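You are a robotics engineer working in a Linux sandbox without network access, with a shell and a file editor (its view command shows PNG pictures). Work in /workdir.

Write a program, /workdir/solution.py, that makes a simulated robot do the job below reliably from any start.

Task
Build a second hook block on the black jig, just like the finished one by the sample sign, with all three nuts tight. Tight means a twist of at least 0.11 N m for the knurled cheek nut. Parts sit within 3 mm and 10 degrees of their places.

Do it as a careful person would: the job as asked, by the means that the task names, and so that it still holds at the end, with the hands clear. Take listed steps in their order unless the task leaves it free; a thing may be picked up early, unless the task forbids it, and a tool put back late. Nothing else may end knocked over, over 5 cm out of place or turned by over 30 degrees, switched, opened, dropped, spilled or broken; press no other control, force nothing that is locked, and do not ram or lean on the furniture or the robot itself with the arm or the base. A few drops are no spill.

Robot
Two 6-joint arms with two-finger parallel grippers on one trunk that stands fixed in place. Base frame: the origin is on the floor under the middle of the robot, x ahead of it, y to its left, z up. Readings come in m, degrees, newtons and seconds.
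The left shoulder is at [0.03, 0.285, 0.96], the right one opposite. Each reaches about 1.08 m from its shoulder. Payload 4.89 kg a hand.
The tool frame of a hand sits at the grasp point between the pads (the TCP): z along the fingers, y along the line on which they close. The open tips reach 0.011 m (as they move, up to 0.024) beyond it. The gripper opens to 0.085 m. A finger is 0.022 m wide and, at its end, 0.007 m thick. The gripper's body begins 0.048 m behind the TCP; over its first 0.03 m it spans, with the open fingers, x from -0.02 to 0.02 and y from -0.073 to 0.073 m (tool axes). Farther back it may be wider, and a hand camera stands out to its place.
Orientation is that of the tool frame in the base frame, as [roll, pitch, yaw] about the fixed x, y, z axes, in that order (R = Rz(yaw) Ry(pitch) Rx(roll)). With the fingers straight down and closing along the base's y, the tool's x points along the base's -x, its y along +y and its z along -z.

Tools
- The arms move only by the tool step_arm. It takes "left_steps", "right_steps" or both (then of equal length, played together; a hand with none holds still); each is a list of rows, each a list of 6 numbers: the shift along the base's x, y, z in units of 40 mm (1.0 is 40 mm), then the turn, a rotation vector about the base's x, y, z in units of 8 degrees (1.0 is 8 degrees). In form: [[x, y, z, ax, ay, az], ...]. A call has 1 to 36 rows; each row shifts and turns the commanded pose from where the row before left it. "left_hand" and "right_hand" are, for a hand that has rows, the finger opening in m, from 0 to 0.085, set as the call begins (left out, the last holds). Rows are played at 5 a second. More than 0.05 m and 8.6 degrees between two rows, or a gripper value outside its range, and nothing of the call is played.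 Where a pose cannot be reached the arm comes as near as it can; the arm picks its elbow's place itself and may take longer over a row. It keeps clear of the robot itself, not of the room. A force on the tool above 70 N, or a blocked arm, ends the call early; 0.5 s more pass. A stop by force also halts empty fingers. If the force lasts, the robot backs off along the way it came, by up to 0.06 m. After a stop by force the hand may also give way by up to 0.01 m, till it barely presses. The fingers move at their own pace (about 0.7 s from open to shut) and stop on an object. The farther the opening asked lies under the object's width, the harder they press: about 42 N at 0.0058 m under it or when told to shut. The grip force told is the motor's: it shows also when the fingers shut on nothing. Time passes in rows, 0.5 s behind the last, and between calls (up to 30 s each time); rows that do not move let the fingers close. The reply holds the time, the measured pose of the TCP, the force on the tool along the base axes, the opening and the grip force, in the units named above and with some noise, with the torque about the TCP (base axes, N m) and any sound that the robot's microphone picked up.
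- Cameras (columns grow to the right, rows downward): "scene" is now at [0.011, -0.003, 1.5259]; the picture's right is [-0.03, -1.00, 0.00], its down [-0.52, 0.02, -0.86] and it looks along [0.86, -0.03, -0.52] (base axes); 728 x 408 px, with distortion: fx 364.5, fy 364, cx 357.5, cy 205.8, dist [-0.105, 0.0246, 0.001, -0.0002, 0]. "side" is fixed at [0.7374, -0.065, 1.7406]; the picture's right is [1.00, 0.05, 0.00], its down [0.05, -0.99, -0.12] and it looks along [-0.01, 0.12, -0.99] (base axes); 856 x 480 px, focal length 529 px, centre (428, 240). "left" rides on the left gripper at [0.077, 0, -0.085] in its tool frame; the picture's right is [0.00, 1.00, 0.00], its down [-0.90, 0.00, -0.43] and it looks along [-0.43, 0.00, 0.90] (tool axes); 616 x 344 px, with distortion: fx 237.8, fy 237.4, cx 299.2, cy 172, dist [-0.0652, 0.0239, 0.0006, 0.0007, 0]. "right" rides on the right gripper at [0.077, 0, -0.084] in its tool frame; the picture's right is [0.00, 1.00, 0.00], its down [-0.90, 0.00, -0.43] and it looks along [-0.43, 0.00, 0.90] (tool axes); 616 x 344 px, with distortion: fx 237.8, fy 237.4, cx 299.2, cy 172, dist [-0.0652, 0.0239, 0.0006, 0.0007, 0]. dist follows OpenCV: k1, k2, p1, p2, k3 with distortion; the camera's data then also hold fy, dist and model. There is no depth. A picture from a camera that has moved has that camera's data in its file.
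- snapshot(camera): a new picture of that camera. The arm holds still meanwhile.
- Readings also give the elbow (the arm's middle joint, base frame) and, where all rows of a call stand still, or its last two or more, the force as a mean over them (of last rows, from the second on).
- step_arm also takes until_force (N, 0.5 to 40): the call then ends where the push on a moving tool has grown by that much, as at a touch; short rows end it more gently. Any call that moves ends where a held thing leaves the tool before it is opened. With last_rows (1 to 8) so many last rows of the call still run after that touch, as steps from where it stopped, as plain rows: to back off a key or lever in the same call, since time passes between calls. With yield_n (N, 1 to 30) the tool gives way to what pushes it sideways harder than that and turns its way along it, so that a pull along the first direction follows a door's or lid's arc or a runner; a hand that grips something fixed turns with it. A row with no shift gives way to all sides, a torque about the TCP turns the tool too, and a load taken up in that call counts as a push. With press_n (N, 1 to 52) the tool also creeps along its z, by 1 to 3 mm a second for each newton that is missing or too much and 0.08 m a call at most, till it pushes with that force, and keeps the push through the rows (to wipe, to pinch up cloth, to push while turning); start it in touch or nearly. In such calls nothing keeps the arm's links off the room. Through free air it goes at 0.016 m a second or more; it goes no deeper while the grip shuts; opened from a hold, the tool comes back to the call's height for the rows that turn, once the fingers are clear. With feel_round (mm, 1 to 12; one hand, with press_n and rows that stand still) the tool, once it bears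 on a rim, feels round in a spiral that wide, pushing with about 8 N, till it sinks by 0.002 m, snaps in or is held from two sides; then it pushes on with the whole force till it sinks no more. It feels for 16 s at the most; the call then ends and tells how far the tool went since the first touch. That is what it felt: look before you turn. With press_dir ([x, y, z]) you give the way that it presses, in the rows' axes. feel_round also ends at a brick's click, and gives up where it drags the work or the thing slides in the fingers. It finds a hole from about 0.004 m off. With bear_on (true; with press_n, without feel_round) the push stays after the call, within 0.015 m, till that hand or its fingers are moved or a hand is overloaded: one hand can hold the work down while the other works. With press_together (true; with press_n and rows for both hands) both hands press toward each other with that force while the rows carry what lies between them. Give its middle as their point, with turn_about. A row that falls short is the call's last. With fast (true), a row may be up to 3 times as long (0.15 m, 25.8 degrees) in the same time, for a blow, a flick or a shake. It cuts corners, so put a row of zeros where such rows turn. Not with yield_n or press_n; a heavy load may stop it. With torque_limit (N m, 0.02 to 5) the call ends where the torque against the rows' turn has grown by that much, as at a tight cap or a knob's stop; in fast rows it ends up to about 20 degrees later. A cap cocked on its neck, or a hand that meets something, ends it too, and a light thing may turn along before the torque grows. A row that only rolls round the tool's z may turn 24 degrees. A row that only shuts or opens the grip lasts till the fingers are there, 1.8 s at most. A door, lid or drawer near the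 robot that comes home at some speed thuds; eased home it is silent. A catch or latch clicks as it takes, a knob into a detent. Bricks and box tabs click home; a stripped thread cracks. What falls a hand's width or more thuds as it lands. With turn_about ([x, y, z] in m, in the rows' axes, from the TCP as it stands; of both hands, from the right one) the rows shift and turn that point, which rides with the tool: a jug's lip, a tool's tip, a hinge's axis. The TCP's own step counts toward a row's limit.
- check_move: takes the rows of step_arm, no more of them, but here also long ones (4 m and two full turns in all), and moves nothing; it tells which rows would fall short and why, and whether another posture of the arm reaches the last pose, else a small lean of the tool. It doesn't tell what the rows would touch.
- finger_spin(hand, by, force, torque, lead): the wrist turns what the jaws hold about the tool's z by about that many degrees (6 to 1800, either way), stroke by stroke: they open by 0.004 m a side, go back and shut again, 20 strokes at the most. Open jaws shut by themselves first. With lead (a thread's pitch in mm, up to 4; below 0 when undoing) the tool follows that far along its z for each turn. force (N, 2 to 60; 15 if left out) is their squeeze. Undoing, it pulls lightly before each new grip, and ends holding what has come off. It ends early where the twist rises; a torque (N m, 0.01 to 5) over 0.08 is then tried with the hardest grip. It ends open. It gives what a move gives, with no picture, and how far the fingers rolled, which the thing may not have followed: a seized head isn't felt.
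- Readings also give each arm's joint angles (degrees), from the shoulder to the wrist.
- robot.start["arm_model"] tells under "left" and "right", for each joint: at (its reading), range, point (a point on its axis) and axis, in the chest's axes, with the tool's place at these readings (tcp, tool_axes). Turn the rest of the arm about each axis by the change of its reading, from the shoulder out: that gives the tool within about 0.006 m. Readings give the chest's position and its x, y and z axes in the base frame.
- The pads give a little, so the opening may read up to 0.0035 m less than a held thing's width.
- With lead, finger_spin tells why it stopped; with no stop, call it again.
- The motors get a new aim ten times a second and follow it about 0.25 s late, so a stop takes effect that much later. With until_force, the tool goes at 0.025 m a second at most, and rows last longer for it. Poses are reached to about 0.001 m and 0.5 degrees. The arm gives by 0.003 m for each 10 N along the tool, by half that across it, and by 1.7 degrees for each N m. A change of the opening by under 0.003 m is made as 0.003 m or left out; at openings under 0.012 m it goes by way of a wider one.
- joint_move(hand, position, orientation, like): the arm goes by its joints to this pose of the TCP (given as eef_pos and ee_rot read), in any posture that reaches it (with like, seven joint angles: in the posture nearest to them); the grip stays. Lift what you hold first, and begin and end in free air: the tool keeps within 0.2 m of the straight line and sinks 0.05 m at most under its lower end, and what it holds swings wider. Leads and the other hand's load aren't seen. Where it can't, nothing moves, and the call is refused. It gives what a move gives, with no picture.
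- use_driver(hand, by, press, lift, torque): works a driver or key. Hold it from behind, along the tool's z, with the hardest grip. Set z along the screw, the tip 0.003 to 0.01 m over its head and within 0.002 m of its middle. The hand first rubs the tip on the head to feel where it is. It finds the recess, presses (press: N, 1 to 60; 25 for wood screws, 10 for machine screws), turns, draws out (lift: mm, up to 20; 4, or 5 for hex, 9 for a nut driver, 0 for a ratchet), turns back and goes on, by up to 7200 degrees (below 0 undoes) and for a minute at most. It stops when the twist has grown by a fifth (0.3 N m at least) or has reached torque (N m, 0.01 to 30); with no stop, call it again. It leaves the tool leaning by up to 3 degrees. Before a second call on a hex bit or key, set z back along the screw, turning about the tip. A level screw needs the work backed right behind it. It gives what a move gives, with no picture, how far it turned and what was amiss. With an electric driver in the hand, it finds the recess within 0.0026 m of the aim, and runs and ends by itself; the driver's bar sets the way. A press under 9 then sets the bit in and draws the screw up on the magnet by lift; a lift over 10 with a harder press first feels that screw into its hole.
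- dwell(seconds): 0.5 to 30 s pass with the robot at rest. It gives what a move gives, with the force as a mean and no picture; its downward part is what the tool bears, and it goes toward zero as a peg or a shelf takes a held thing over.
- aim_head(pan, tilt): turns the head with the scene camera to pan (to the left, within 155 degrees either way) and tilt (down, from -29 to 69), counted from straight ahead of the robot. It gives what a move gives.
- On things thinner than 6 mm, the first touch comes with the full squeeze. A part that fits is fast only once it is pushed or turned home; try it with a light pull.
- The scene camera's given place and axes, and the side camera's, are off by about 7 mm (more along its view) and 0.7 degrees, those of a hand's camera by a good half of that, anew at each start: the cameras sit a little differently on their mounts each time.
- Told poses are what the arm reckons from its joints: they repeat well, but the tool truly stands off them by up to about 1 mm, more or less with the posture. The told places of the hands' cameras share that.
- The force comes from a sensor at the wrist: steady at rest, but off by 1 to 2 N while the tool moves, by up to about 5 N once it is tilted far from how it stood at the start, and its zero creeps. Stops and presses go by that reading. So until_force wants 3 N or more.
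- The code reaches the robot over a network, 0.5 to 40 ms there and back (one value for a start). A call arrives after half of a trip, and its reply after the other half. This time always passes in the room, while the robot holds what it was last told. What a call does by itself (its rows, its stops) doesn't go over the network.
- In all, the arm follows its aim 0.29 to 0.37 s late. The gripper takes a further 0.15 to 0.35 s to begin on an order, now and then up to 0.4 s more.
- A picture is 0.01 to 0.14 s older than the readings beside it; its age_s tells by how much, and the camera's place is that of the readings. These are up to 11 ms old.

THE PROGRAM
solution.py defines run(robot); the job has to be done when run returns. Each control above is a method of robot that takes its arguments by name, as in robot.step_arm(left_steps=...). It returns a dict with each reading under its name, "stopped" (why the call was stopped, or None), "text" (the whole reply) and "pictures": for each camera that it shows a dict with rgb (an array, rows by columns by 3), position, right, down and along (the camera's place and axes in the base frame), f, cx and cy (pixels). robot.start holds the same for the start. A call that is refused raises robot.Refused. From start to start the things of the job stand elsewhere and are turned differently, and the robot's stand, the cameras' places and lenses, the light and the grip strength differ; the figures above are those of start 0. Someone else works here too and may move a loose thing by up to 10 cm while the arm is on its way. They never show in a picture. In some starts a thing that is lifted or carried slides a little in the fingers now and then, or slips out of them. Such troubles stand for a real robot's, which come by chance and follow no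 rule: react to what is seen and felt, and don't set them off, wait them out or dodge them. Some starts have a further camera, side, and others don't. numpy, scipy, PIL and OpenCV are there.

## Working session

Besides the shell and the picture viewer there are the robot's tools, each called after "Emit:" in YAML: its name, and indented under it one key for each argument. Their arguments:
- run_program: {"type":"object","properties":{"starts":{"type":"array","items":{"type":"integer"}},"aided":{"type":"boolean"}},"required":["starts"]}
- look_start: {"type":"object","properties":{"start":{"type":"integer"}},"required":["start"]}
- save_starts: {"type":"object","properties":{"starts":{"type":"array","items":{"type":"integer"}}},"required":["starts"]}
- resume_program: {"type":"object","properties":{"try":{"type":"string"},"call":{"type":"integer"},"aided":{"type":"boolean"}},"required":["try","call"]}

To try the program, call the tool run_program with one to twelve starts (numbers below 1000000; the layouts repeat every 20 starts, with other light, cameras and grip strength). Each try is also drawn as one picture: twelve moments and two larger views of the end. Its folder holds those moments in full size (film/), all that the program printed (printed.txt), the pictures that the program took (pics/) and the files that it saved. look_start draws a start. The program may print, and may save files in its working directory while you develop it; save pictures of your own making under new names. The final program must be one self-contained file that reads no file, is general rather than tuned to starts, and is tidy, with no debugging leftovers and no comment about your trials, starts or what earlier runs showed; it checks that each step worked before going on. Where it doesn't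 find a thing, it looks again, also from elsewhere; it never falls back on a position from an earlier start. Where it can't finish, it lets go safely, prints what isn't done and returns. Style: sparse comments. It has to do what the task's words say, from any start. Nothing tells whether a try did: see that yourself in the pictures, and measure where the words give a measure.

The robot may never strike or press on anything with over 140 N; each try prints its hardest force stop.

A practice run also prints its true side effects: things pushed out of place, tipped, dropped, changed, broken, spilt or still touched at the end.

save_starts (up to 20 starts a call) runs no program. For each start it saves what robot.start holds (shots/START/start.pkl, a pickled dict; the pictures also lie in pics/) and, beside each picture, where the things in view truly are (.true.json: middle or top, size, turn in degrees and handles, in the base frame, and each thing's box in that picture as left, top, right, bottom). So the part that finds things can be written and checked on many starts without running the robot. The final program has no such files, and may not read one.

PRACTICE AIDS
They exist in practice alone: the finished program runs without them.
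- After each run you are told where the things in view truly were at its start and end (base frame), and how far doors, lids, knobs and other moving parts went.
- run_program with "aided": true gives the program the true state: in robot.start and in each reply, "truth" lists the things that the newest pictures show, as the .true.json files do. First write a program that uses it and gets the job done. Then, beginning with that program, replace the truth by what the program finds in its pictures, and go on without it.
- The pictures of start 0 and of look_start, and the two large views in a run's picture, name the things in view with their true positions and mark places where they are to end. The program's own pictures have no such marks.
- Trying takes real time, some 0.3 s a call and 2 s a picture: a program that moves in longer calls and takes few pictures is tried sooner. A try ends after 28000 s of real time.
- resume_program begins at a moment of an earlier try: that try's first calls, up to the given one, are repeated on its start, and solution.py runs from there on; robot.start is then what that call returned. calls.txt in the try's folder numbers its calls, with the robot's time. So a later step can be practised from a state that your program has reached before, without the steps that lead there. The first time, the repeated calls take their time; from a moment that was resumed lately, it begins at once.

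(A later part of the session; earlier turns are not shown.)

Emit:
run_program:
  starts: [3,4,5,7,9,13,18,30]
  aided: true

```text
start 3: the program ran to its end; ended at 382 s after 251 calls; force stops 0; side effects: none; picture: runs/011_start3/film.png
truly, at the start (base frame, m): small cream sheave middle [0.872, -0.021, 0.772], turned -159.0 degrees; large teal sheave middle [0.944, 0.036, 0.772], turned -136.0 degrees; hook spacer middle [0.849, 0.1, 0.764], turned 176.0 degrees; red hook middle [0.752, 0.084, 0.764], turned 22.0 degrees; hook spacer middle [0.862, 0.044, 0.764], turned -72.0 degrees; front cheek middle [0.755, -0.008, 0.77], turned -130.0 degrees; knurled cheek nut middle [0.532, -0.144, 0.765], turned 141.0 degrees; knurled cheek nut middle [0.569, -0.199, 0.765], turned 138.0 degrees; knurled cheek nut middle [0.447, -0.258, 0.765], turned 124.0 degrees; sample sign middle [0.615, -0.339, 0.773], turned -135.0 degrees; broken mainspring middle [0.709, -0.325, 0.764], turned -135.0 degrees; finished hook block middle [0.563, -0.293, 0.779], turned -135.0 degrees; kitchen scale tare button middle [0.597, -0.441, 0.779], slid to -0.0 (shut 0.0, open 0.002); kitchen scale middle [0.697, -0.463, 0.769], turned -135.0 degrees; zero button middle [0.817, -0.315, 0.783], slid to -0.0 (shut 0.0, open 0.003); hand tachometer middle [0.834, -0.304, 0.772], turned 33.0 degrees
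truly, at the end (base frame, m): small cream sheave middle [0.787, -0.104, 0.788], turned -160.0 degrees; large teal sheave middle [0.754, -0.137, 0.788], turned -106.0 degrees; hook spacer middle [0.716, -0.174, 0.78], turned 146.0 degrees; red hook middle [0.701, -0.189, 0.787], turned -136.0 degrees; hook spacer middle [0.716, -0.175, 0.796], turned -11.0 degrees; front cheek middle [0.754, -0.138, 0.801], turned -135.0 degrees; knurled cheek nut middle [0.755, -0.137, 0.812], turned 141.0 degrees; knurled cheek nut middle [0.787, -0.104, 0.812], turned 168.0 degrees; knurled cheek nut middle [0.716, -0.175, 0.812], turned 124.0 degrees; kitchen scale tare button middle [0.597, -0.441, 0.779], slid to -0.0 (shut 0.0, open 0.002); finished hook block middle [0.563, -0.293, 0.779], turned -135.0 degrees; sample sign middle [0.615, -0.339, 0.773], turned -135.0 degrees; kitchen scale middle [0.697, -0.463, 0.769], turned -135.0 degrees; broken mainspring middle [0.709, -0.325, 0.764], turned -135.0 degrees
truly, parts that move: kitchen scale tare button slides from 0 (shut) to 2 (open) mm: -0 at the start, -0 to -0 on the way, -0 at the end; zero button slides from 0 (shut) to 3 (open) mm: -0 at the start, -0 to -0 on the way, -0 at the end; tachometer spindle turns from 0 (shut) to 360 (open) degrees: -0 at the start, -0 to -0 on the way, -0 at the end; tachometer pointer turns from 0 (shut) to 270 (open) degrees: 0 at the start, 0 to 0 on the way, 0 at the end
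0] found front cheek 0.6499999761581421 [754.45, -6.84, 768.57, -129.86] 0.93 eye [3.91, 1.32, -158.23]
[173] close [-0.52, 0.39, 0.0] 0.82 both [-0.03, 0.21, -0.74]
[174] touch True 760.07 759.57
[177] gripped 35.2 top [2.84, 0.48, 18.74] held [2.66, 0.27, 18.74] -0.15 0.75 z -0.52
[180] held 35.2 [2.87, 0.41, 18.74] -0.07 0.79
[180] jig 0.3199999928474426 [752.35, -137.94, 775.57, -135.25] 0.7 z [752.24, -137.87, 775.87, -135.22]
[182] over 0 0 [-0.39, 0.32, -14.39] 0.04 [-0.1, 0.1, 0.0]
[184] sunk True [-0.41, 0.13, -0.59] [0.5, 0.4, 0.7]
[188] placed [0.3, 1.06, 0.0, 0.06] 0.76
[188] === plan nut 10.57 right (np.float64(195.0), 0) 0.0
[190] found nut 0.9700000286102295 [531.28, -143.33, 759.57, 141.0] 0.93 eye [5.41, 1.48, -174.04]
[193] close [-0.9, 0.72, 0.0] 0.64 both [0.04, 0.11, -1.12]
[194] touch True 759.88 759.57
[197] gripped 19.6 top [0.33, 0.1, 25.23] held [-0.28, 0.48, 25.23] 0.0 0.81 z -0.25
[200] held 19.6 [-0.38, 0.54, 25.23] 0.0 0.76
[200] jig 0.6399999856948853 [752.62, -137.3, 775.57, -135.12] 0.75 z [752.4, -137.54, 776.37, -135.15]
[202] over 0 0 [-0.18, -0.42, -12.4] 0.0 [-0.3, 0.3, -0.1]
[204] sunk True [0.5, -0.19, -5.7] [-0.3, -0.1, 1.2]
[208] placed [-1.8, -0.46, 0.0, 0.0] 0.36
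[208] === plan nut 10.81 right (np.float64(180.0), 0) 0.0
[210] found nut 0.9399999976158142 [446.58, -258.03, 759.57, 124.0] 0.92 eye [6.05, 2.96, -174.41]
[213] close [-0.22, 0.53, 0.0] 0.9 both [0.03, 0.37, -0.31]
[214] touch True 759.86 759.57
[217] gripped 19.6 top [0.71, 0.4, 25.32] held [0.02, 0.45, 25.33] 0.0 0.85 z -0.13
[220] held 19.6 [-0.13, 0.51, 25.32] 0.0 0.77
[220] jig 0.800000011920929 [752.85, -137.06, 775.57, -134.62] 0.8 z [752.77, -137.12, 776.1, -134.63]
[223] over 0 0 [-0.2, 0.23, -12.0] 0.0 [-0.1, -0.1, 0.3]
[225] sunk True [0.72, 0.04, -4.5] [-0.3, 0.7, 0.3]
[229] placed [-1.59, -0.65, 0.0, 0.0] 0.37
[229] === plan nut 11.71 right (np.float64(165.0), 0) 30.0
[231] found nut 0.8100000023841858 [568.57, -198.25, 759.57, 138.0] 0.84 eye [5.65, 2.9, -174.0]
[235] close [-0.92, 0.5, 0.0] 0.78 both [0.11, 0.4, -1.33]
[236] touch True 759.98 759.57
[239] gripped 20.0 top [0.67, -0.73, 25.73] held [0.01, 0.18, 25.73] 0.0 0.81 z 0.15
[242] held 20.0 [-0.45, 0.4, 25.74] 0.0 0.76
[242] jig 0.550000011920929 [753.5, -137.24, 775.57, -134.63] 0.79 z [753.29, -137.42, 776.47, -134.59]
[244] over 0 0 [-0.13, 0.01, -12.4] 0.1 [-0.1, 0.5, -0.1]
[246] sunk True [0.84, -0.38, -5.0] [-0.9, 0.3, 0.2]
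[250] placed [-1.96, -0.82, 0.0, 0.0] 0.4
cpu 6.2

start 4: the program ran to its end; ended at 380 s after 250 calls; force stops 0; side effects: none; picture: runs/011_start4/film.png
truly, at the start (base frame, m): small cream sheave middle [0.646, 0.134, 0.772], turned -58.0 degrees; large teal sheave middle [0.811, 0.083, 0.772], turned 150.0 degrees; hook spacer middle [0.769, 0.009, 0.764], turned 123.0 degrees; red hook middle [0.841, 0.189, 0.764], turned -101.0 degrees; hook spacer middle [0.866, 0.132, 0.764], turned 5.0 degrees; front cheek middle [0.63, 0.028, 0.77], turned -134.0 degrees; knurled cheek nut middle [0.542, -0.06, 0.765], turned -112.0 degrees; knurled cheek nut middle [0.437, -0.082, 0.765], turned 133.0 degrees; knurled cheek nut middle [0.393, -0.208, 0.765], turned -141.0 degrees; sample sign middle [0.545, -0.269, 0.773], turned -135.0 degrees; kitchen scale tare button middle [0.526, -0.37, 0.779], slid to -0.0 (shut 0.0, open 0.002); broken mainspring middle [0.639, -0.254, 0.764], turned -135.0 degrees; finished hook block middle [0.492, -0.222, 0.779], turned -135.0 degrees; kitchen scale middle [0.626, -0.392, 0.769], turned -135.0 degrees; zero button middle [0.746, -0.244, 0.783], slid to -0.0 (shut 0.0, open 0.003); hand tachometer middle [0.763, -0.233, 0.772], turned 33.0 degrees
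truly, at the end (base frame, m): small cream sheave middle [0.716, -0.034, 0.788], turned -59.0 degrees; large teal sheave middle [0.683, -0.066, 0.788], turned 180.0 degrees; hook spacer middle [0.645, -0.104, 0.78], turned 120.0 degrees; red hook middle [0.631, -0.12, 0.787], turned -132.0 degrees; hook spacer middle [0.645, -0.104, 0.796], turned 50.0 degrees; front cheek middle [0.682, -0.067, 0.801], turned -135.0 degrees; knurled cheek nut middle [0.683, -0.066, 0.812], turned -112.0 degrees; knurled cheek nut middle [0.716, -0.034, 0.812], turned 132.0 degrees; knurled cheek nut middle [0.645, -0.104, 0.812], turned -140.0 degrees; kitchen scale tare button middle [0.526, -0.37, 0.779], slid to -0.0 (shut 0.0, open 0.002); sample sign middle [0.545, -0.269, 0.773], turned -135.0 degrees; finished hook block middle [0.492, -0.222, 0.779], turned -135.0 degrees; kitchen scale middle [0.626, -0.392, 0.769], turned -135.0 degrees; broken mainspring middle [0.639, -0.254, 0.764], turned -135.0 degrees; zero button middle [0.746, -0.244, 0.783], slid to -0.0 (shut 0.0, open 0.003); hand tachometer middle [0.763, -0.233, 0.772], turned 33.0 degrees
truly, parts that move: kitchen scale tare button slides from 0 (shut) to 2 (open) mm: -0 at the start, -0 to -0 on the way, -0 at the end; zero button slides from 0 (shut) to 3 (open) mm: -0 at the start, -0 to -0 on the way, -0 at the end; tachometer spindle turns from 0 (shut) to 360 (open) degrees: -0 at the start, -0 to -0 on the way, -0 at the end; tachometer pointer turns from 0 (shut) to 270 (open) degrees: 0 at the start, 0 to 0 on the way, 0 at the end
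held [3.26, -0.12, 18.59] -0.1 0.79 z -0.26
[167] held 35.2 [3.57, 0.24, 18.58] -0.13 0.79
[167] jig 0.3700000047683716 [683.27, -68.18, 776.21, -134.58] 0.68 z [683.32, -68.2, 775.94, -134.52]
[169] over 0 0 [-0.56, -0.03, -14.4] -0.22 [0.0, 0.2, -0.3]
[171] sunk True [-0.6, -0.22, -0.5] [0.0, -0.5, 0.7]
[175] placed [0.5, 0.65, 0.0, -0.35] 0.85
[175] === plan nut 10.6 left (np.float64(150.0), 0) 0.0
[178] found nut 0.699999988079071 [541.47, -59.52, 759.76, -112.0] 0.69 eye [6.02, 2.13, -175.34]
[181] close [-0.7, -0.34, 0.0] 0.77 both [0.12, -0.2, -1.13]
[182] touch True 759.86 759.76
[185] gripped 19.6 top [-0.19, 0.25, 25.34] held [-1.2, 0.04, 25.34] 0.0 0.77 z 0.08
[188] held 19.6 [-0.97, 0.07, 25.34] 0.0 0.77
[188] jig 0.8299999833106995 [682.34, -67.29, 775.76, -134.73] 0.68 z [682.48, -67.13, 776.66, -134.88]
[191] over 0 0 [0.23, 0.41, -12.4] -0.0 [0.5, -0.3, 0.7]
[193] sunk True [0.3, -0.3, -5.4] [1.1, -0.7, 1.3]
[197] placed [-0.25, 0.37, 0.0, 0.0] 0.32
[197] === plan nut 10.57 right (np.float64(195.0), 0) 0.0
[200] found nut 0.949999988079071 [393.39, -208.95, 760.21, -141.0] 0.99 eye [10.75, 1.12, -176.44]
[203] close [-0.47, -0.07, 0.0] 0.75 both [0.05, -0.04, -0.71]
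[204] touch True 759.9 760.21
[207] gripped 20.0 top [-0.32, -0.02, 25.29] held [-0.84, -0.39, 25.28] 0.0 0.79 z 0.43
[210] held 20.0 [-0.52, -0.11, 25.29] 0.0 0.82
[210] jig 0.7099999785423279 [683.68, -67.51, 776.21, -134.92] 0.89 z [683.65, -67.55, 776.49, -134.95]
[213] over 0 0 [-0.44, -0.02, -12.6] 0.0 [-0.1, -0.9, -0.1]
[215] sunk True [0.49, -0.38, -8.7] [-0.2, -0.9, -0.1]
[218] over 1.1 0 [0.38, 0.25, -10.7] 0.0 [0.7, -0.3, -0.1]
[219] sunk True [0.74, 0.05, -4.71] [0.4, -0.1, 0.6]
[223] placed [2.25, 0.7, 0.0, 0.0] 0.68
[223] === plan nut 10.8 right (np.float64(210.0), 0) 0.0
[225] found nut 0.9700000286102295 [438.26, -82.03, 760.21, 133.0] 0.98 eye [11.66, 1.07, -176.62]
[229] close [-0.37, -0.01, -0.0] 0.65 both [0.06, 0.01, -0.57]
[230] touch True 759.88 760.21
[233] gripped 19.6 top [-0.89, -0.02, 24.89] held [-1.4, -0.09, 24.89] 0.0 0.81 z 0.05
[236] held 19.6 [-1.32, -0.01, 24.89] 0.0 0.87
[236] jig 0.5699999928474426 [683.48, -67.67, 776.21, -135.1] 0.83 z [683.25, -67.82, 777.16, -135.16]
[239] over 0 0 [-0.53, 0.05, -12.3] -0.0 [-0.1, -0.5, 0.3]
[241] sunk True [-0.13, 0.18, -8.8] [-1.2, -1.2, 0.1]
[244] over 1.1 0 [1.39, 0.13, -11.01] -0.0 [-0.1, -0.4, -0.3]
[245] sunk True [1.04, 0.22, -5.71] [0.4, -0.8, 1.0]
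[249] placed [2.6, 0.54, 0.0, 0.0] 0.44
cpu 5.9

start 5: the program ran to its end; ended at 393 s after 258 calls; force stops 0; side effects: none; picture: runs/011_start5/film.png
truly, at the start (base frame, m): small cream sheave middle [0.902, 0.102, 0.772], turned -121.0 degrees; large teal sheave middle [0.91, 0.204, 0.772], turned -10.0 degrees; hook spacer middle [0.455, -0.11, 0.764], turned -48.0 degrees; red hook middle [0.818, 0.083, 0.764], turned -160.0 degrees; hook spacer middle [0.824, 0.17, 0.764], turned -37.0 degrees; front cheek middle [0.615, 0.018, 0.77], turned -141.0 degrees; knurled cheek nut middle [0.561, -0.103, 0.765], turned 142.0 degrees; knurled cheek nut middle [0.524, -0.033, 0.765], turned -168.0 degrees; knurled cheek nut middle [0.414, -0.164, 0.765], turned -5.0 degrees; kitchen scale tare button middle [0.526, -0.37, 0.779], slid to -0.0 (shut 0.0, open 0.002); sample sign middle [0.545, -0.269, 0.773], turned -135.0 degrees; finished hook block middle [0.492, -0.222, 0.779], turned -135.0 degrees; kitchen scale middle [0.626, -0.392, 0.769], turned -135.0 degrees; broken mainspring middle [0.639, -0.254, 0.764], turned -135.0 degrees; zero button middle [0.746, -0.244, 0.783], slid to -0.0 (shut 0.0, open 0.003); hand tachometer middle [0.763, -0.233, 0.772], turned 33.0 degrees
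truly, at the end (base frame, m): small cream sheave middle [0.716, -0.034, 0.788], turned -121.0 degrees; large teal sheave middle [0.684, -0.067, 0.788], turned 2.0 degrees; hook spacer middle [0.645, -0.105, 0.78], turned -46.0 degrees; red hook middle [0.63, -0.119, 0.787], turned -138.0 degrees; hook spacer middle [0.645, -0.105, 0.796], turned 8.0 degrees; front cheek middle [0.682, -0.068, 0.801], turned -134.0 degrees; knurled cheek nut middle [0.716, -0.034, 0.812], turned 141.0 degrees; knurled cheek nut middle [0.684, -0.067, 0.812], turned -169.0 degrees; knurled cheek nut middle [0.645, -0.105, 0.812], turned 3.0 degrees; kitchen scale tare button middle [0.526, -0.37, 0.779], slid to -0.0 (shut 0.0, open 0.002); sample sign middle [0.545, -0.269, 0.773], turned -135.0 degrees; finished hook block middle [0.492, -0.222, 0.779], turned -135.0 degrees; kitchen scale middle [0.626, -0.392, 0.769], turned -135.0 degrees; broken mainspring middle [0.639, -0.254, 0.764], turned -135.0 degrees; zero button middle [0.746, -0.244, 0.783], slid to -0.0 (shut 0.0, open 0.003); hand tachometer middle [0.763, -0.233, 0.772], turned 33.0 degrees
truly, parts that move: kitchen scale tare button slides from 0 (shut) to 2 (open) mm: -0 at the start, -0 to -0 on the way, -0 at the end; zero button slides from 0 (shut) to 3 (open) mm: -0 at the start, -0 to -0 on the way, -0 at the end; tachometer spindle turns from 0 (shut) to 360 (open) degrees: -0 at the start, -0 to -0 on the way, -0 at the end; tachometer pointer turns from 0 (shut) to 270 (open) degrees: 0 at the start, 0 to 0 on the way, 0 at the end; smooth black clockwork motor winding square turns from 0 (shut) to -360 (open) degrees: 0 at the start, 0 to 0 on the way, 0 at the end
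 z [681.55, -69.67, 776.63, -134.16]
[190] over 0 0 [0.13, -0.04, -12.0] 0.0 [-0.2, -0.5, -0.2]
[192] sunk True [-0.4, 0.57, -5.1] [-0.7, 0.0, 0.6]
[196] placed [-0.06, -0.2, 0.0, 0.0] 0.39
[196] === plan nut 10.58 right (np.float64(195.0), 0) 0.0
[199] found nut 0.949999988079071 [413.97, -163.57, 760.84, -5.0] 0.89 eye [11.71, 1.26, -168.43]
[203] close [-1.14, -0.11, -0.0] 0.52 both [0.09, -0.01, -1.5]
[204] touch True 759.98 760.84
[207] gripped 20.0 top [0.66, -0.79, 24.16] held [-0.51, -0.21, 24.16] 0.0 0.73 z -0.14
[208] !!! TROUBLE stopped in row 7 (right hand): the held thing left the tool; the commanded pose is now the measured one [413.7, -163.2, 845.7] 10.3 0.1 99]
chest axes: [[1.0, 0.0, 0.0], [0.0, 1.0, 0.0], [0.0, 0.0, 1.0]]
head pan, tilt: [-4.4, 49.9]
stopped in row 7 (right hand): the held thing left the tool; the commanded pose is now the measured one
[212] [('knurled cheek nut', [0.561, -0.103, 0.765], [0.02, 0.02, 0.01], 142.0), ('knurled cheek nut', [0.683, -0.067, 0.812], [0.02, 0.02, 0.01], -169.0), ('knurled cheek nut', [0.418, -0.163, 0.765], [0.02, 0.02, 0.01], 3.0)]
[212] === plan nut 10.58 right (np.float64(195.0), 0) 0.0
[214] found nut 0.949999988079071 [417.75, -163.41, 760.84, 3.0] 0.89 eye [10.87, 1.53, -168.93]
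[217] close [-0.97, 0.14, -0.0] 0.54 both [0.09, 0.03, -1.31]
[218] touch True 760.1 760.84
[221] gripped 19.6 top [0.2, 0.09, 24.16] held [-1.05, 0.17, 24.16] 0.0 0.65 z -0.26
[224] held 19.6 [-0.71, -0.03, 24.16] 0.0 0.64
[224] jig 0.699999988079071 [682.16, -68.52, 776.84, -134.69] 0.66 z [681.95, -68.72, 777.5, -134.69]
[227] over 0 0 [0.15, -0.22, -11.9] -0.0 [-0.3, 0.8, -0.4]
[229] sunk True [0.5, 0.08, -8.7] [0.2, 0.4, -0.5]
[232] over 1.1 0 [0.92, 0.07, -10.8] 0.0 [0.2, 0.8, 0.1]
[233] sunk True [0.75, 0.34, -4.5] [0.1, 0.9, 0.9]
[237] placed [-2.28, -0.66, 0.0, 0.0] 0.38
[237] === plan nut 10.71 right (np.float64(195.0), 0) 0.0
[239] found nut 0.9599999785423279 [561.07, -102.47, 760.84, 142.0] 0.92 eye [11.16, 1.46, -169.62]
[242] close [-0.75, 0.07, 0.0] 0.51 both [0.08, 0.01, -1.05]
[243] touch True 759.92 760.84
[246] gripped 19.6 top [-0.36, 0.4, 24.46] held [-1.26, -0.04, 24.46] 0.0 0.61 z 0.22
[249] held 19.6 [-1.33, -0.0, 24.46] 0.0 0.6
[249] jig 0.550000011920929 [682.67, -68.65, 776.84, -134.21] 0.53 z [682.08, -68.73, 778.53, -134.49]
[251] over 0 0 [0.09, -0.31, -13.0] -0.0 [-0.4, 0.5, -0.6]
[253] sunk True [-0.15, -0.28, -5.5] [0.5, 0.6, 0.6]
[257] placed [-1.96, -0.82, 0.0, 0.0] 0.38
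cpu 6.3

start 7: the program ran to its end; ended at 359 s after 246 calls; force stops 0; side effects: none; picture: runs/011_start7/film.png
truly, at the start (base frame, m): small cream sheave middle [0.87, 0.385, 0.772], turned 70.0 degrees; large teal sheave middle [0.847, 0.224, 0.772], turned 28.0 degrees; hook spacer middle [0.883, 0.325, 0.764], turned -146.0 degrees; red hook middle [0.734, 0.299, 0.764], turned 140.0 degrees; hook spacer middle [0.828, 0.308, 0.764], turned -156.0 degrees; front cheek middle [0.638, 0.234, 0.77], turned -131.0 degrees; knurled cheek nut middle [0.638, 0.152, 0.765], turned -165.0 degrees; knurled cheek nut middle [0.589, 0.078, 0.765], turned -81.0 degrees; knurled cheek nut middle [0.408, -0.031, 0.765], turned 170.0 degrees; finished hook block middle [0.528, -0.045, 0.779], turned -135.0 degrees; sample sign middle [0.58, -0.092, 0.773], turned -135.0 degrees; kitchen scale tare button middle [0.561, -0.194, 0.779], slid to -0.0 (shut 0.0, open 0.002); broken mainspring middle [0.674, -0.077, 0.764], turned -135.0 degrees; cheek rest middle [0.635, 0.231, 0.764], turned -131.0 degrees; kitchen scale middle [0.661, -0.216, 0.769], turned -135.0 degrees; pinned back cheek middle [0.717, 0.109, 0.793], turned -135.0 degrees
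truly, at the end (base frame, m): small cream sheave middle [0.752, 0.143, 0.788], turned 70.0 degrees; large teal sheave middle [0.72, 0.11, 0.788], turned 28.0 degrees; hook spacer middle [0.681, 0.072, 0.796], turned -116.0 degrees; red hook middle [0.667, 0.057, 0.787], turned -135.0 degrees; hook spacer middle [0.681, 0.072, 0.78], turned -155.0 degrees; front cheek middle [0.718, 0.109, 0.801], turned -135.0 degrees; knurled cheek nut middle [0.719, 0.11, 0.812], turned -164.0 degrees; knurled cheek nut middle [0.681, 0.072, 0.812], turned -81.0 degrees; knurled cheek nut middle [0.752, 0.143, 0.812], turned -175.0 degrees; kitchen scale tare button middle [0.561, -0.194, 0.779], slid to -0.0 (shut 0.0, open 0.002); cheek rest middle [0.635, 0.231, 0.764], turned -130.0 degrees; kitchen scale middle [0.661, -0.216, 0.769], turned -135.0 degrees; sample sign middle [0.58, -0.092, 0.773], turned -135.0 degrees; finished hook block middle [0.528, -0.045, 0.779], turned -135.0 degrees
truly, parts that move: kitchen scale tare button slides from 0 (shut) to 2 (open) mm: -0 at the start, -0 to -0 on the way, -0 at the end; zero button slides from 0 (shut) to 3 (open) mm: -0 at the start, -0 to -0 on the way, -0 at the end; tachometer spindle turns from 0 (shut) to 360 (open) degrees: -0 at the start, -0 to -0 on the way, -0 at the end; tachometer pointer turns from 0 (shut) to 270 (open) degrees: 0 at the start, 0 to 0 on the way, 0 at the end; smooth black clockwork motor winding square turns from 0 (shut) to -360 (open) degrees: 0 at the start, 0 to 0 on the way, 0 at the end; electric motor reversing lever turns from 0 (shut) to 28 (open) degrees: 0 at the start, 0 to 0 on the way, 0 at the end
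ront cheek 0.8999999761581421 [638.04, 234.75, 769.7, -130.7] 0.91 eye [48.8, -2.87, -150.84]
[165] close [-0.36, 0.08, 0.0] 0.81 both [0.05, 0.02, -0.61]
[166] touch True 760.18 760.7
[169] gripped 35.2 top [2.97, -0.03, 17.62] held [2.82, 0.5, 17.62] 0.05 0.68 z -0.64
[172] held 35.2 [3.13, 0.31, 17.62] 0.09 0.65
[172] jig 0.36000001430511475 [717.67, 108.34, 776.7, -134.86] 0.61 z [717.57, 108.43, 777.34, -135.03]
[174] over 0 0 [-0.41, -0.08, -14.38] 0.1 [-0.4, 1.6, -0.2]
[176] sunk True [-0.49, -0.01, -0.27] [-0.2, 0.5, 1.2]
[180] placed [0.79, 0.61, 0.0, 0.02] 0.76
[180] === plan nut 10.53 left (np.float64(165.0), 0) 0.0
[183] found nut 0.9599999785423279 [638.27, 152.11, 758.82, -165.0] 0.95 eye [5.15, -0.74, -176.18]
[187] close [-0.59, -0.48, 0.0] 0.78 both [-0.02, -0.14, -0.88]
[188] touch True 759.29 758.82
[191] gripped 19.5 top [0.34, -0.3, 26.08] held [-0.27, -0.16, 26.08] 0.0 0.84 z 0.44
[194] held 19.5 [-0.05, -0.55, 26.08] 0.0 0.83
[194] jig 0.8600000143051147 [717.69, 108.42, 774.82, -134.87] 0.75 z [717.74, 108.47, 775.47, -134.93]
[197] over 0 0 [-0.25, 0.71, -12.1] -0.0 [0.5, -0.4, -0.6]
[199] sunk True [-0.16, 0.66, -5.3] [-0.1, 1.2, -0.4]
[203] placed [-1.48, 0.46, 0.0, 0.0] 0.41
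[203] === plan nut 10.57 right (np.float64(210.0), 0) 0.0
[206] found nut 0.9700000286102295 [589.61, 78.07, 760.7, -81.0] 0.93 eye [7.01, -0.85, -166.61]
[209] close [-0.89, 0.13, 0.0] 0.65 both [0.04, 0.03, -1.09]
[210] touch True 759.99 760.7
[213] gripped 20.0 top [-0.06, -0.22, 24.81] held [-1.13, 0.28, 24.8] 0.0 0.79 z 0.34
[216] held 20.0 [-0.98, 0.29, 24.81] 0.0 0.68
[216] jig 0.6399999856948853 [718.06, 108.83, 776.7, -134.54] 0.66 z [718.22, 108.86, 778.03, -134.71]
[218] over 0 0 [-0.28, -0.24, -12.0] -0.0 [0.2, 1.2, -0.2]
[220] sunk True [-0.3, -0.03, -4.7] [-1.6, 1.2, 0.1]
[224] placed [-1.82, -0.29, 0.0, 0.0] 0.37
[224] === plan nut 11.07 left (np.float64(150.0), 0) 15.0
[227] found nut 0.9399999976158142 [408.69, -30.2, 758.82, 170.0] 0.93 eye [5.41, -1.61, -176.57]
[230] close [-0.79, -0.47, 0.0] 0.65 both [0.09, -0.15, -1.29]
[231] touch True 759.27 758.82
[234] gripped 20.0 top [0.34, 0.43, 25.78] held [-0.43, -0.06, 25.78] 0.0 0.78 z 0.16
[237] held 20.0 [-0.34, -0.33, 25.77] 0.0 0.8
[237] jig 0.6899999976158142 [718.52, 109.48, 774.82, -134.92] 0.8 z [718.43, 109.44, 775.86, -134.98]
[239] over 0 0 [0.14, 0.49, -12.3] 0.1 [0.1, 0.2, 0.0]
[241] sunk True [0.21, -0.08, -5.5] [-0.2, 0.3, 0.4]
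[245] placed [-1.98, 0.19, 0.0, 0.0] 0.4
cpu 5.9

start 9: the program ran to its end; ended at 392 s after 261 calls; force stops 0; side effects: none; picture: runs/011_start9/film.png
truly, at the start (base frame, m): small cream sheave middle [0.481, 0.115, 0.772], turned -92.0 degrees; large teal sheave middle [0.725, 0.175, 0.772], turned 72.0 degrees; hook spacer middle [0.867, 0.314, 0.764], turned -134.0 degrees; red hook middle [0.705, 0.258, 0.764], turned 64.0 degrees; hook spacer middle [0.587, 0.191, 0.764], turned -25.0 degrees; front cheek middle [0.587, 0.108, 0.77], turned -144.0 degrees; knurled cheek nut middle [0.463, -0.012, 0.765], turned 66.0 degrees; knurled cheek nut middle [0.424, 0.05, 0.765], turned 87.0 degrees; knurled cheek nut middle [0.327, -0.06, 0.765], turned 125.0 degrees; sample sign middle [0.509, -0.163, 0.773], turned -135.0 degrees; broken mainspring middle [0.603, -0.148, 0.764], turned -135.0 degrees; kitchen scale tare button middle [0.491, -0.264, 0.779], slid to -0.0 (shut 0.0, open 0.002); kitchen scale middle [0.59, -0.286, 0.769], turned -135.0 degrees; zero button middle [0.711, -0.138, 0.783], slid to -0.0 (shut 0.0, open 0.003); finished hook block middle [0.457, -0.116, 0.779], turned -135.0 degrees; hand tachometer middle [0.728, -0.127, 0.772], turned 33.0 degrees
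truly, at the end (base frame, m): small cream sheave middle [0.681, 0.072, 0.788], turned -92.0 degrees; large teal sheave middle [0.648, 0.04, 0.788], turned 88.0 degrees; hook spacer middle [0.61, 0.002, 0.796], turned -105.0 degrees; red hook middle [0.594, -0.011, 0.787], turned -142.0 degrees; hook spacer middle [0.61, 0.002, 0.78], turned -26.0 degrees; front cheek middle [0.647, 0.039, 0.801], turned -135.0 degrees; knurled cheek nut middle [0.648, 0.04, 0.812], turned 65.0 degrees; knurled cheek nut middle [0.61, 0.002, 0.812], turned 90.0 degrees; knurled cheek nut middle [0.681, 0.072, 0.812], turned 125.0 degrees; kitchen scale tare button middle [0.491, -0.264, 0.779], slid to -0.0 (shut 0.0, open 0.002); kitchen scale middle [0.59, -0.286, 0.769], turned -135.0 degrees; sample sign middle [0.509, -0.163, 0.773], turned -135.0 degrees; finished hook block middle [0.457, -0.116, 0.779], turned -135.0 degrees; broken mainspring middle [0.603, -0.148, 0.764], turned -135.0 degrees; cheek rest middle [0.584, 0.105, 0.764], turned -144.0 degrees; zero button middle [0.711, -0.138, 0.783], slid to -0.0 (shut 0.0, open 0.003)
truly, parts that move: kitchen scale tare button slides from 0 (shut) to 2 (open) mm: -0 at the start, -0 to -0 on the way, -0 at the end; zero button slides from 0 (shut) to 3 (open) mm: -0 at the start, -0 to -0 on the way, -0 at the end; tachometer spindle turns from 0 (shut) to 360 (open) degrees: -0 at the start, -0 to -0 on the way, -0 at the end; tachometer pointer turns from 0 (shut) to 270 (open) degrees: 0 at the start, 0 to 0 on the way, 0 at the end; smooth black clockwork motor winding square turns from 0 (shut) to -360 (open) degrees: 0 at the start, 0 to 0 on the way, 0 at the end; electric motor reversing lever turns from 0 (shut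) to 28 (open) degrees: 0 at the start, 0 to 0 on the way, 0 at the end; smooth black clockwork motor drive shaft turns from 0 (shut) to 360 (open) degrees: 0 at the start, 0 to 0 on the way, 0 at the end
-134.23] 0.71 z [647.21, 37.96, 777.54, -134.33]
[192] over 0 0 [-0.24, 0.18, -11.7] 0.0 [-0.8, 0.0, -1.0]
[194] sunk True [0.5, 0.42, -5.6] [-0.9, -0.5, 0.0]
[198] placed [-2.03, -0.63, 0.0, 0.0] 0.36
[198] === plan nut 10.58 left (np.float64(150.0), 0) 0.0
[201] found nut 0.8899999856948853 [422.86, 49.82, 759.19, 87.0] 0.89 eye [10.18, -3.27, -167.89]
[204] close [-0.64, 0.32, -0.0] 0.76 both [0.06, 0.17, -0.86]
[205] touch True 759.98 759.19
[208] gripped 20.0 top [-1.0, 0.6, 25.91] held [-0.75, 0.57, 25.91] 0.0 0.85 z -0.05
[209] !!! TROUBLE stopped in row 6 (left hand): the held thing left the tool; the commanded pose is now the measured one [422.3, 50.1, 847.7] 11.2 0.1 9599]
chest axes: [[1.0, 0.0, 0.0], [0.0, 1.0, 0.0], [0.0, 0.0, 1.0]]
head pan, tilt: [3.4, 52.5]
stopped in row 6 (left hand): the held thing left the tool; the commanded pose is now the measured one
[213] [('knurled cheek nut', [0.649, 0.04, 0.812], [0.02, 0.02, 0.01], 66.0), ('knurled cheek nut', [0.42, 0.041, 0.765], [0.02, 0.02, 0.01], 90.0), ('knurled cheek nut', [0.327, -0.06, 0.765], [0.02, 0.02, 0.01], 125.0)]
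[213] === plan nut 10.6 left (np.float64(150.0), 0) 0.0
[215] found nut 0.9200000166893005 [419.25, 41.54, 759.19, 90.0] 0.92 eye [8.71, -3.66, -167.32]
[218] close [-0.56, -0.05, -0.0] 0.74 both [0.05, -0.04, -0.75]
[219] touch True 759.82 759.19
[222] gripped 19.6 top [0.21, 0.28, 26.11] held [-0.16, 0.38, 26.11] 0.0 0.84 z 0.31
[225] held 19.6 [-0.0, 0.45, 26.11] 0.0 0.84
[225] jig 0.800000011920929 [647.28, 38.2, 775.19, -134.62] 0.66 z [647.2, 38.18, 776.03, -134.66]
[227] over 0 0 [-0.57, 0.07, -12.6] -0.0 [-1.1, 0.5, -0.3]
[229] sunk True [0.34, -0.35, -8.9] [-0.5, 0.4, -0.2]
[232] over 1.1 0 [1.18, 0.1, -10.9] -0.0 [-0.3, -0.1, -0.1]
[233] sunk True [1.17, -0.41, -4.8] [-1.4, 0.2, 1.0]
[237] placed [2.18, -1.41, 0.0, 0.0] 0.55
[237] === plan nut 10.65 right (np.float64(210.0), 0) 0.0
[240] found nut 0.9599999785423279 [327.15, -60.66, 760.09, 125.0] 0.93 eye [1.64, 2.13, -165.24]
[244] close [-0.89, 0.55, -0.0] 0.61 both [-0.04, 0.1, -1.03]
[245] touch True 759.73 760.09
[248] gripped 20.0 top [-0.55, -0.15, 24.81] held [-1.34, 0.21, 24.81] 0.0 0.76 z 0.0
[251] held 20.0 [-1.21, 0.57, 24.81] 0.0 0.75
[251] jig 0.49000000953674316 [647.62, 38.17, 776.09, -134.23] 0.76 z [647.12, 38.09, 777.12, -134.55]
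[254] over 0 0 [0.59, -0.16, -12.5] 0.0 [-0.6, 0.1, -1.4]
[256] sunk True [0.7, 0.03, -5.6] [-0.6, -0.5, -0.3]
[260] placed [-2.11, -0.97, 0.0, 0.0] 0.38
cpu 6.5

start 13: the program ran to its end; ended at 348 s after 249 calls; force stops 0; side effects: none; picture: runs/011_start13/film.png
truly, at the start (base frame, m): small cream sheave middle [0.853, 0.217, 0.772], turned -10.0 degrees; large teal sheave middle [0.807, 0.295, 0.772], turned -26.0 degrees; hook spacer middle [0.715, 0.191, 0.764], turned -117.0 degrees; red hook middle [0.67, 0.4, 0.764], turned -44.0 degrees; hook spacer middle [0.755, 0.159, 0.764], turned 13.0 degrees; front cheek middle [0.743, 0.048, 0.77], turned -93.0 degrees; knurled cheek nut middle [0.684, 0.118, 0.765], turned -36.0 degrees; knurled cheek nut middle [0.751, -0.05, 0.765], turned 12.0 degrees; knurled cheek nut middle [0.689, -0.175, 0.765], turned 96.0 degrees; finished hook block middle [0.805, -0.159, 0.779], turned -90.0 degrees; pinned back cheek middle [0.83, 0.084, 0.793], turned -90.0 degrees; iron assembly jig middle [0.83, 0.084, 0.769], turned -90.0 degrees; cheek rest middle [0.743, 0.044, 0.764], turned -93.0 degrees
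truly, at the end (base frame, m): small cream sheave middle [0.83, 0.132, 0.788], turned -12.0 degrees; large teal sheave middle [0.83, 0.087, 0.788], turned -91.0 degrees; hook spacer middle [0.83, 0.033, 0.78], turned -124.0 degrees; red hook middle [0.83, 0.012, 0.787], turned -90.0 degrees; hook spacer middle [0.83, 0.033, 0.796], turned -61.0 degrees; front cheek middle [0.83, 0.085, 0.801], turned -90.0 degrees; knurled cheek nut middle [0.83, 0.087, 0.812], turned -34.0 degrees; knurled cheek nut middle [0.83, 0.033, 0.812], turned 12.0 degrees; knurled cheek nut middle [0.83, 0.133, 0.812], turned 111.0 degrees
truly, parts that move: zero button slides from 0 (shut) to 3 (open) mm: -0 at the start, -0 to -0 on the way, -0 at the end; tachometer spindle turns from 0 (shut) to 360 (open) degrees: -0 at the start, -0 to -0 on the way, -0 at the end; tachometer pointer turns from 0 (shut) to 270 (open) degrees: 0 at the start, 0 to 0 on the way, 0 at the end; kitchen scale tare button slides from 0 (shut) to 2 (open) mm: -0 at the start, -0 to -0 on the way, -0 at the end; smooth black clockwork motor winding square turns from 0 (shut) to -360 (open) degrees: 0 at the start, 0 to 0 on the way, 0 at the end; electric motor reversing lever turns from 0 (shut) to 28 (open) degrees: 0 at the start, 0 to 0 on the way, 0 at the end
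81 z 0.19
[182] !!! TROUBLE stopped in row 6 (left hand): the held thing left the tool; the commanded pose is now the measured one [684.0, 118.6, 846.2] 11.2 0.0 598]
chest axes: [[1.0, 0.0, 0.0], [0.0, 1.0, 0.0], [0.0, 0.0, 1.0]]
head pan, tilt: [10.3, 44.4]
stopped in row 6 (left hand): the held thing left the tool; the commanded pose is now the measured one
[186] [('knurled cheek nut', [0.683, 0.118, 0.765], [0.02, 0.02, 0.01], -34.0), ('knurled cheek nut', [0.751, -0.05, 0.765], [0.02, 0.02, 0.01], 12.0), ('knurled cheek nut', [0.689, -0.175, 0.765], [0.02, 0.02, 0.01], 96.0)]
[186] === plan nut 10.49 left (np.float64(165.0), 0) 0.0
[188] found nut 0.8600000143051147 [683.19, 118.76, 758.97, -34.0] 0.81 eye [9.23, -2.11, -174.38]
[192] close [-0.82, 0.08, 0.0] 0.62 both [0.08, 0.03, -1.2]
[193] touch True 759.6 758.97
[196] gripped 20.0 top [0.35, -0.45, 26.23] held [-0.56, -0.14, 26.24] 0.0 0.76 z 0.43
[199] held 20.0 [-0.57, 0.25, 26.23] 0.0 0.75
[199] jig 0.8199999928474426 [829.64, 85.33, 774.97, -90.08] 0.63 z [829.58, 85.57, 776.08, -90.22]
[201] over 0 0 [-0.75, -0.37, -12.3] -0.0 [-0.6, 0.7, 0.5]
[203] sunk True [-0.64, -0.37, -5.0] [-0.3, -0.1, 1.7]
[207] placed [-1.21, -0.11, 0.0, 0.0] 0.32
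[207] === plan nut 10.78 left (np.float64(165.0), 0) 0.0
[209] found nut 0.6600000262260437 [751.12, -49.68, 758.97, 12.0] 0.62 eye [14.54, 1.43, -174.06]
[212] close [-0.33, -0.12, -0.0] 0.81 both [0.07, -0.1, -0.53]
[213] touch True 759.58 758.97
[216] gripped 20.0 top [0.02, 0.43, 25.83] held [-0.55, -0.01, 25.83] 0.0 0.8 z 0.05
[219] held 20.0 [-0.64, 0.0, 25.83] 0.0 0.78
[219] jig 0.7900000214576721 [830.44, 85.49, 774.97, -90.2] 0.58 z [830.33, 85.49, 776.05, -90.29]
[222] over 0 0 [0.35, -0.02, -12.2] 0.0 [-0.2, 0.6, 0.3]
[224] sunk True [-0.19, -0.16, -4.7] [0.2, 0.8, 1.9]
[228] placed [-2.26, 0.31, 0.0, 0.0] 0.35
[228] === plan nut 10.98 left (np.float64(150.0), 0) 15.0
[230] found nut 0.7699999809265137 [689.28, -173.83, 758.97, 96.0] 0.76 eye [44.22, 6.55, -174.14]
[233] close [-0.76, -0.28, -0.0] 0.86 both [0.18, -0.19, -1.17]
[234] touch True 759.26 758.97
[237] gripped 19.6 top [-1.08, 0.69, 26.03] held [-2.12, 0.35, 26.03] 0.0 0.87 z 0.57
[240] held 19.6 [-1.55, 0.24, 26.03] 0.0 0.77
[240] jig 0.6899999976158142 [830.21, 86.01, 774.97, -90.34] 0.68 z [830.06, 85.9, 776.06, -90.31]
[242] over 0 0 [-0.12, -0.1, -12.2] 0.0 [-0.4, -0.1, 1.0]
[244] sunk True [0.15, -0.56, -5.3] [-0.4, -0.3, 1.4]
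[248] placed [-2.08, -0.33, 0.0, 0.0] 0.38
cpu 6.1

start 18: the program ran to its end; ended at 386 s after 254 calls; force stops 0; side effects: none; picture: runs/011_start18/film.png
truly, at the start (base frame, m): small cream sheave middle [0.863, 0.02, 0.772], turned -155.0 degrees; large teal sheave middle [0.996, 0.045, 0.772], turned 122.0 degrees; hook spacer middle [0.923, 0.055, 0.764], turned -116.0 degrees; red hook middle [0.808, 0.085, 0.764], turned 111.0 degrees; hook spacer middle [0.874, -0.039, 0.764], turned -87.0 degrees; front cheek middle [0.711, -0.028, 0.77], turned -125.0 degrees; knurled cheek nut middle [0.638, -0.016, 0.765], turned -13.0 degrees; knurled cheek nut middle [0.58, -0.115, 0.765], turned -86.0 degrees; knurled cheek nut middle [0.573, -0.17, 0.765], turned -92.0 degrees; finished hook block middle [0.598, -0.257, 0.779], turned -135.0 degrees; cheek rest middle [0.709, -0.031, 0.764], turned -125.0 degrees; sample sign middle [0.651, -0.304, 0.773], turned -135.0 degrees; kitchen scale tare button middle [0.632, -0.406, 0.779], slid to -0.0 (shut 0.0, open 0.002); broken mainspring middle [0.745, -0.29, 0.764], turned -135.0 degrees; pinned back cheek middle [0.788, -0.103, 0.793], turned -135.0 degrees; iron assembly jig middle [0.788, -0.103, 0.769], turned -135.0 degrees
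truly, at the end (base frame, m): small cream sheave middle [0.823, -0.069, 0.788], turned -170.0 degrees; large teal sheave middle [0.79, -0.102, 0.788], turned 76.0 degrees; hook spacer middle [0.752, -0.14, 0.796], turned -55.0 degrees; red hook middle [0.738, -0.156, 0.787], turned -133.0 degrees; hook spacer middle [0.752, -0.14, 0.78], turned -102.0 degrees; front cheek middle [0.789, -0.103, 0.801], turned -135.0 degrees; knurled cheek nut middle [0.823, -0.069, 0.812], turned -13.0 degrees; knurled cheek nut middle [0.79, -0.102, 0.812], turned -86.0 degrees; knurled cheek nut middle [0.752, -0.14, 0.812], turned -92.0 degrees; kitchen scale tare button middle [0.632, -0.406, 0.779], slid to -0.0 (shut 0.0, open 0.002); finished hook block middle [0.598, -0.257, 0.779], turned -135.0 degrees; sample sign middle [0.651, -0.304, 0.773], turned -135.0 degrees; kitchen scale middle [0.732, -0.428, 0.769], turned -135.0 degrees; broken mainspring middle [0.745, -0.29, 0.764], turned -135.0 degrees
truly, parts that move: kitchen scale tare button slides from 0 (shut) to 2 (open) mm: -0 at the start, -0 to -0 on the way, -0 at the end; zero button slides from 0 (shut) to 3 (open) mm: -0 at the start, -0 to -0 on the way, -0 at the end; tachometer spindle turns from 0 (shut) to 360 (open) degrees: -0 at the start, -0 to -0 on the way, -0 at the end; tachometer pointer turns from 0 (shut) to 270 (open) degrees: 0 at the start, 0 to 0 on the way, 0 at the end; smooth black clockwork motor winding square turns from 0 (shut) to -360 (open) degrees: 0 at the start, 0 to 0 on the way, 0 at the end
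-0.07, 0.33, -0.0] 0.81 both [0.13, 0.19, -0.58]
[174] touch True 760.1 759.84
[177] gripped 35.3 top [3.49, 0.63, 18.85] held [3.38, -0.13, 18.85] -0.21 0.76 z -0.16
[180] held 35.3 [3.59, -0.01, 18.85] -0.16 0.77
[180] jig 0.33000001311302185 [788.67, -103.31, 775.84, -134.31] 0.57 z [788.36, -103.17, 776.6, -134.13]
[183] over 0 0 [0.38, -0.24, -14.31] -0.28 [0.3, 0.4, -0.5]
[185] sunk True [0.17, -0.19, -0.41] [0.1, 0.6, 2.0]
[189] placed [0.37, 0.06, 0.0, -0.32] 0.77
[189] === plan nut 10.56 right (np.float64(195.0), 0) 0.0
[191] found nut 0.9599999785423279 [579.78, -114.83, 759.84, -86.0] 0.97 eye [13.46, 1.78, -178.01]
[194] close [-0.8, 0.36, 0.0] 0.55 both [0.07, 0.07, -1.13]
[195] touch True 759.94 759.84
[198] gripped 19.5 top [-0.38, 0.19, 25.56] held [-1.34, -0.17, 25.56] 0.0 0.73 z 0.29
[201] held 19.5 [-1.24, -0.26, 25.56] 0.0 0.76
[201] jig 0.6700000166893005 [788.66, -103.57, 775.84, -134.59] 0.7 z [788.52, -103.66, 776.51, -134.74]
[203] over 0 0 [-0.45, 0.05, -12.1] 0.0 [0.5, 0.1, 0.5]
[205] sunk True [0.17, -0.13, -8.4] [0.3, 0.2, 0.4]
[208] over 1.1 0 [1.09, 0.46, -10.7] 0.0 [0.1, -0.3, -0.2]
[209] sunk True [0.95, 0.27, -5.5] [0.7, -0.1, 1.4]
[213] placed [3.46, 1.04, 0.0, 0.0] 0.55
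[213] === plan nut 10.62 right (np.float64(195.0), 0) 0.0
[215] found nut 0.9599999785423279 [572.88, -170.48, 759.84, -92.0] 0.98 eye [12.58, 2.48, -176.87]
[218] close [-0.9, 0.2, -0.0] 0.6 both [0.1, 0.08, -1.27]
[219] touch True 759.88 759.84
[222] gripped 20.1 top [0.37, -0.47, 24.86] held [-0.31, 0.0, 24.86] 0.0 0.7 z -0.34
[225] held 20.1 [-0.29, 0.06, 24.86] 0.0 0.68
[225] jig 0.7300000190734863 [788.4, -103.5, 775.84, -134.54] 0.8 z [788.38, -103.53, 776.14, -134.58]
[227] over 0 0 [-0.09, 0.02, -13.2] 0.0 [0.2, 0.2, 0.6]
[229] sunk True [0.5, 0.42, -4.8] [-0.2, 0.2, 0.5]
[233] placed [-2.08, -0.13, 0.0, 0.0] 0.32
[233] === plan nut 10.7 right (np.float64(195.0), 0) 0.0
[235] found nut 0.9399999976158142 [638.14, -16.27, 759.84, -13.0] 0.96 eye [12.58, 3.18, -177.96]
[238] close [-0.58, 0.06, 0.0] 0.54 both [0.05, 0.03, -0.78]
[239] touch True 760.01 759.84
[242] gripped 20.1 top [0.07, -0.05, 25.46] held [-0.7, -0.06, 25.46] 0.0 0.76 z 0.12
[245] held 20.1 [-0.49, 0.17, 25.46] 0.0 0.75
[245] jig 0.6000000238418579 [788.93, -103.46, 775.84, -134.47] 0.73 z [788.8, -103.56, 776.37, -134.47]
[247] over 0 0 [-0.24, 0.2, -12.6] 0.0 [0.4, -0.4, 0.9]
[249] sunk True [0.08, -0.23, -5.6] [0.4, 0.1, 1.5]
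[253] placed [-1.55, -0.67, 0.0, 0.0] 0.34
cpu 6.4

start 30: the program ran to its end; ended at 354 s after 237 calls; force stops 0; side effects: none; picture: runs/011_start30/film.png
truly, at the start (base frame, m): small cream sheave middle [0.831, 0.03, 0.772], turned -5.0 degrees; large teal sheave middle [0.865, 0.104, 0.772], turned -114.0 degrees; hook spacer middle [0.764, 0.127, 0.764], turned 148.0 degrees; red hook middle [0.774, 0.191, 0.764], turned 108.0 degrees; hook spacer middle [0.514, -0.029, 0.764], turned 173.0 degrees; front cheek middle [0.64, 0.092, 0.77], turned -151.0 degrees; knurled cheek nut middle [0.581, -0.005, 0.765], turned -101.0 degrees; knurled cheek nut middle [0.625, -0.029, 0.765], turned -69.0 degrees; knurled cheek nut middle [0.462, -0.087, 0.765], turned 13.0 degrees; kitchen scale tare button middle [0.561, -0.335, 0.779], slid to -0.0 (shut 0.0, open 0.002); sample sign middle [0.58, -0.233, 0.773], turned -135.0 degrees; finished hook block middle [0.528, -0.187, 0.779], turned -135.0 degrees; kitchen scale middle [0.661, -0.357, 0.769], turned -135.0 degrees; broken mainspring middle [0.674, -0.219, 0.764], turned -135.0 degrees; zero button middle [0.782, -0.209, 0.783], slid to -0.0 (shut 0.0, open 0.003); hand tachometer middle [0.798, -0.198, 0.772], turned 33.0 degrees
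truly, at the end (base frame, m): small cream sheave middle [0.75, 0.001, 0.788], turned 11.0 degrees; large teal sheave middle [0.718, -0.032, 0.788], turned -98.0 degrees; hook spacer middle [0.68, -0.07, 0.796], turned -168.0 degrees; red hook middle [0.666, -0.085, 0.787], turned -134.0 degrees; hook spacer middle [0.681, -0.07, 0.78], turned 175.0 degrees; front cheek middle [0.717, -0.033, 0.801], turned -134.0 degrees; knurled cheek nut middle [0.68, -0.07, 0.812], turned -102.0 degrees; knurled cheek nut middle [0.718, -0.032, 0.812], turned -68.0 degrees; knurled cheek nut middle [0.75, 0.001, 0.812], turned 13.0 degrees; kitchen scale tare button middle [0.561, -0.335, 0.779], slid to -0.0 (shut 0.0, open 0.002); sample sign middle [0.58, -0.233, 0.773], turned -135.0 degrees; finished hook block middle [0.528, -0.187, 0.779], turned -135.0 degrees; kitchen scale middle [0.661, -0.357, 0.769], turned -135.0 degrees; broken mainspring middle [0.674, -0.219, 0.764], turned -135.0 degrees; cheek rest middle [0.637, 0.09, 0.764], turned -151.0 degrees
truly, parts that move: kitchen scale tare button slides from 0 (shut) to 2 (open) mm: -0 at the start, -0 to -0 on the way, -0 at the end; zero button slides from 0 (shut) to 3 (open) mm: -0 at the start, -0 to -0 on the way, -0 at the end; tachometer spindle turns from 0 (shut) to 360 (open) degrees: -0 at the start, -0 to -0 on the way, -0 at the end; tachometer pointer turns from 0 (shut) to 270 (open) degrees: 0 at the start, 0 to 0 on the way, 0 at the end
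] found front cheek 0.6700000166893005 [640.24, 91.96, 769.62, -150.86] 0.81 eye [5.65, 1.64, -161.72]
[157] close [-0.51, -0.37, 0.0] 0.76 both [-0.07, -0.23, -0.74]
[158] touch True 760.23 760.62
[161] gripped 35.2 top [3.28, 0.15, 17.86] held [2.9, -0.45, 17.86] -0.02 0.67 z -0.48
[164] held 35.2 [3.18, -0.67, 17.86] -0.03 0.83
[164] jig 0.3499999940395355 [717.21, -33.5, 776.62, -134.04] 0.65 z [717.1, -33.48, 776.98, -134.04]
[167] over 0 0 [-0.12, 0.14, -14.74] 0.16 [0.2, -0.4, 0.4]
[169] sunk True [-0.37, 0.14, -0.53] [0.3, 0.3, 1.2]
[173] placed [0.26, 0.56, 0.0, -0.01] 0.74
[173] === plan nut 10.65 left (np.float64(150.0), 0) 0.0
[176] found nut 0.6399999856948853 [625.16, -29.33, 759.21, -69.0] 0.58 eye [8.07, -1.63, -168.3]
[179] close [-0.53, -0.17, 0.0] 0.79 both [0.13, -0.13, -0.83]
[180] touch True 760.18 759.21
[183] gripped 19.6 top [-0.35, -0.24, 25.99] held [-1.23, -0.8, 26.0] 0.0 0.78 z -0.15
[186] held 19.6 [-0.89, -0.6, 26.0] 0.0 0.81
[186] jig 0.8199999928474426 [716.26, -34.17, 775.21, -133.69] 0.58 z [716.41, -34.0, 776.38, -133.9]
[189] over 0 0 [-0.12, -0.29, -12.2] 0.0 [0.8, 0.3, -0.5]
[191] sunk True [0.11, 0.58, -5.6] [1.2, 0.7, 0.5]
[195] placed [-0.46, 0.25, 0.0, 0.0] 0.36
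[195] === plan nut 10.56 left (np.float64(150.0), 0) 0.0
[197] found nut 0.699999988079071 [580.41, -6.03, 759.21, -101.0] 0.67 eye [8.24, 0.03, -167.22]
[200] close [-0.73, 0.12, -0.0] 0.72 both [0.05, 0.12, -0.97]
[201] touch True 759.94 759.21
[204] gripped 20.1 top [0.11, 0.02, 26.19] held [-0.7, -0.61, 26.19] 0.0 0.69 z 0.29
[207] held 20.1 [-0.89, -0.35, 26.19] 0.0 0.82
[207] jig 0.7099999785423279 [716.25, -33.64, 775.21, -133.51] 0.51 z [716.25, -33.69, 776.28, -133.66]
[209] over 0 0 [-0.19, 0.31, -12.3] 0.0 [0.7, 0.4, -0.5]
[211] sunk True [0.67, 0.37, -4.6] [0.6, 0.3, -0.1]
[215] placed [-0.39, 0.92, 0.0, 0.0] 0.4
[215] === plan nut 10.8 right (np.float64(210.0), 0) 0.0
[218] found nut 0.949999988079071 [461.78, -87.41, 760.62, 13.0] 0.92 eye [8.05, 1.82, -176.9]
[221] close [-0.8, -0.24, -0.0] 0.53 both [-0.02, -0.06, -1.0]
[222] touch True 759.66 760.62
[225] gripped 20.1 top [0.01, 0.19, 24.18] held [-0.99, -0.58, 24.18] 0.0 0.63 z -0.03
[228] held 20.1 [-1.11, -0.59, 24.18] 0.0 0.66
[228] jig 0.550000011920929 [716.93, -33.08, 776.62, -133.88] 0.67 z [716.67, -33.47, 778.07, -133.69]
[230] over 0 0 [-0.34, 0.18, -12.5] 0.0 [0.5, -0.4, 0.6]
[232] sunk True [-0.14, -0.3, -5.8] [0.5, 0.5, 1.0]
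[236] placed [-1.18, -1.41, 0.0, 0.0] 0.39
cpu 5.9
```

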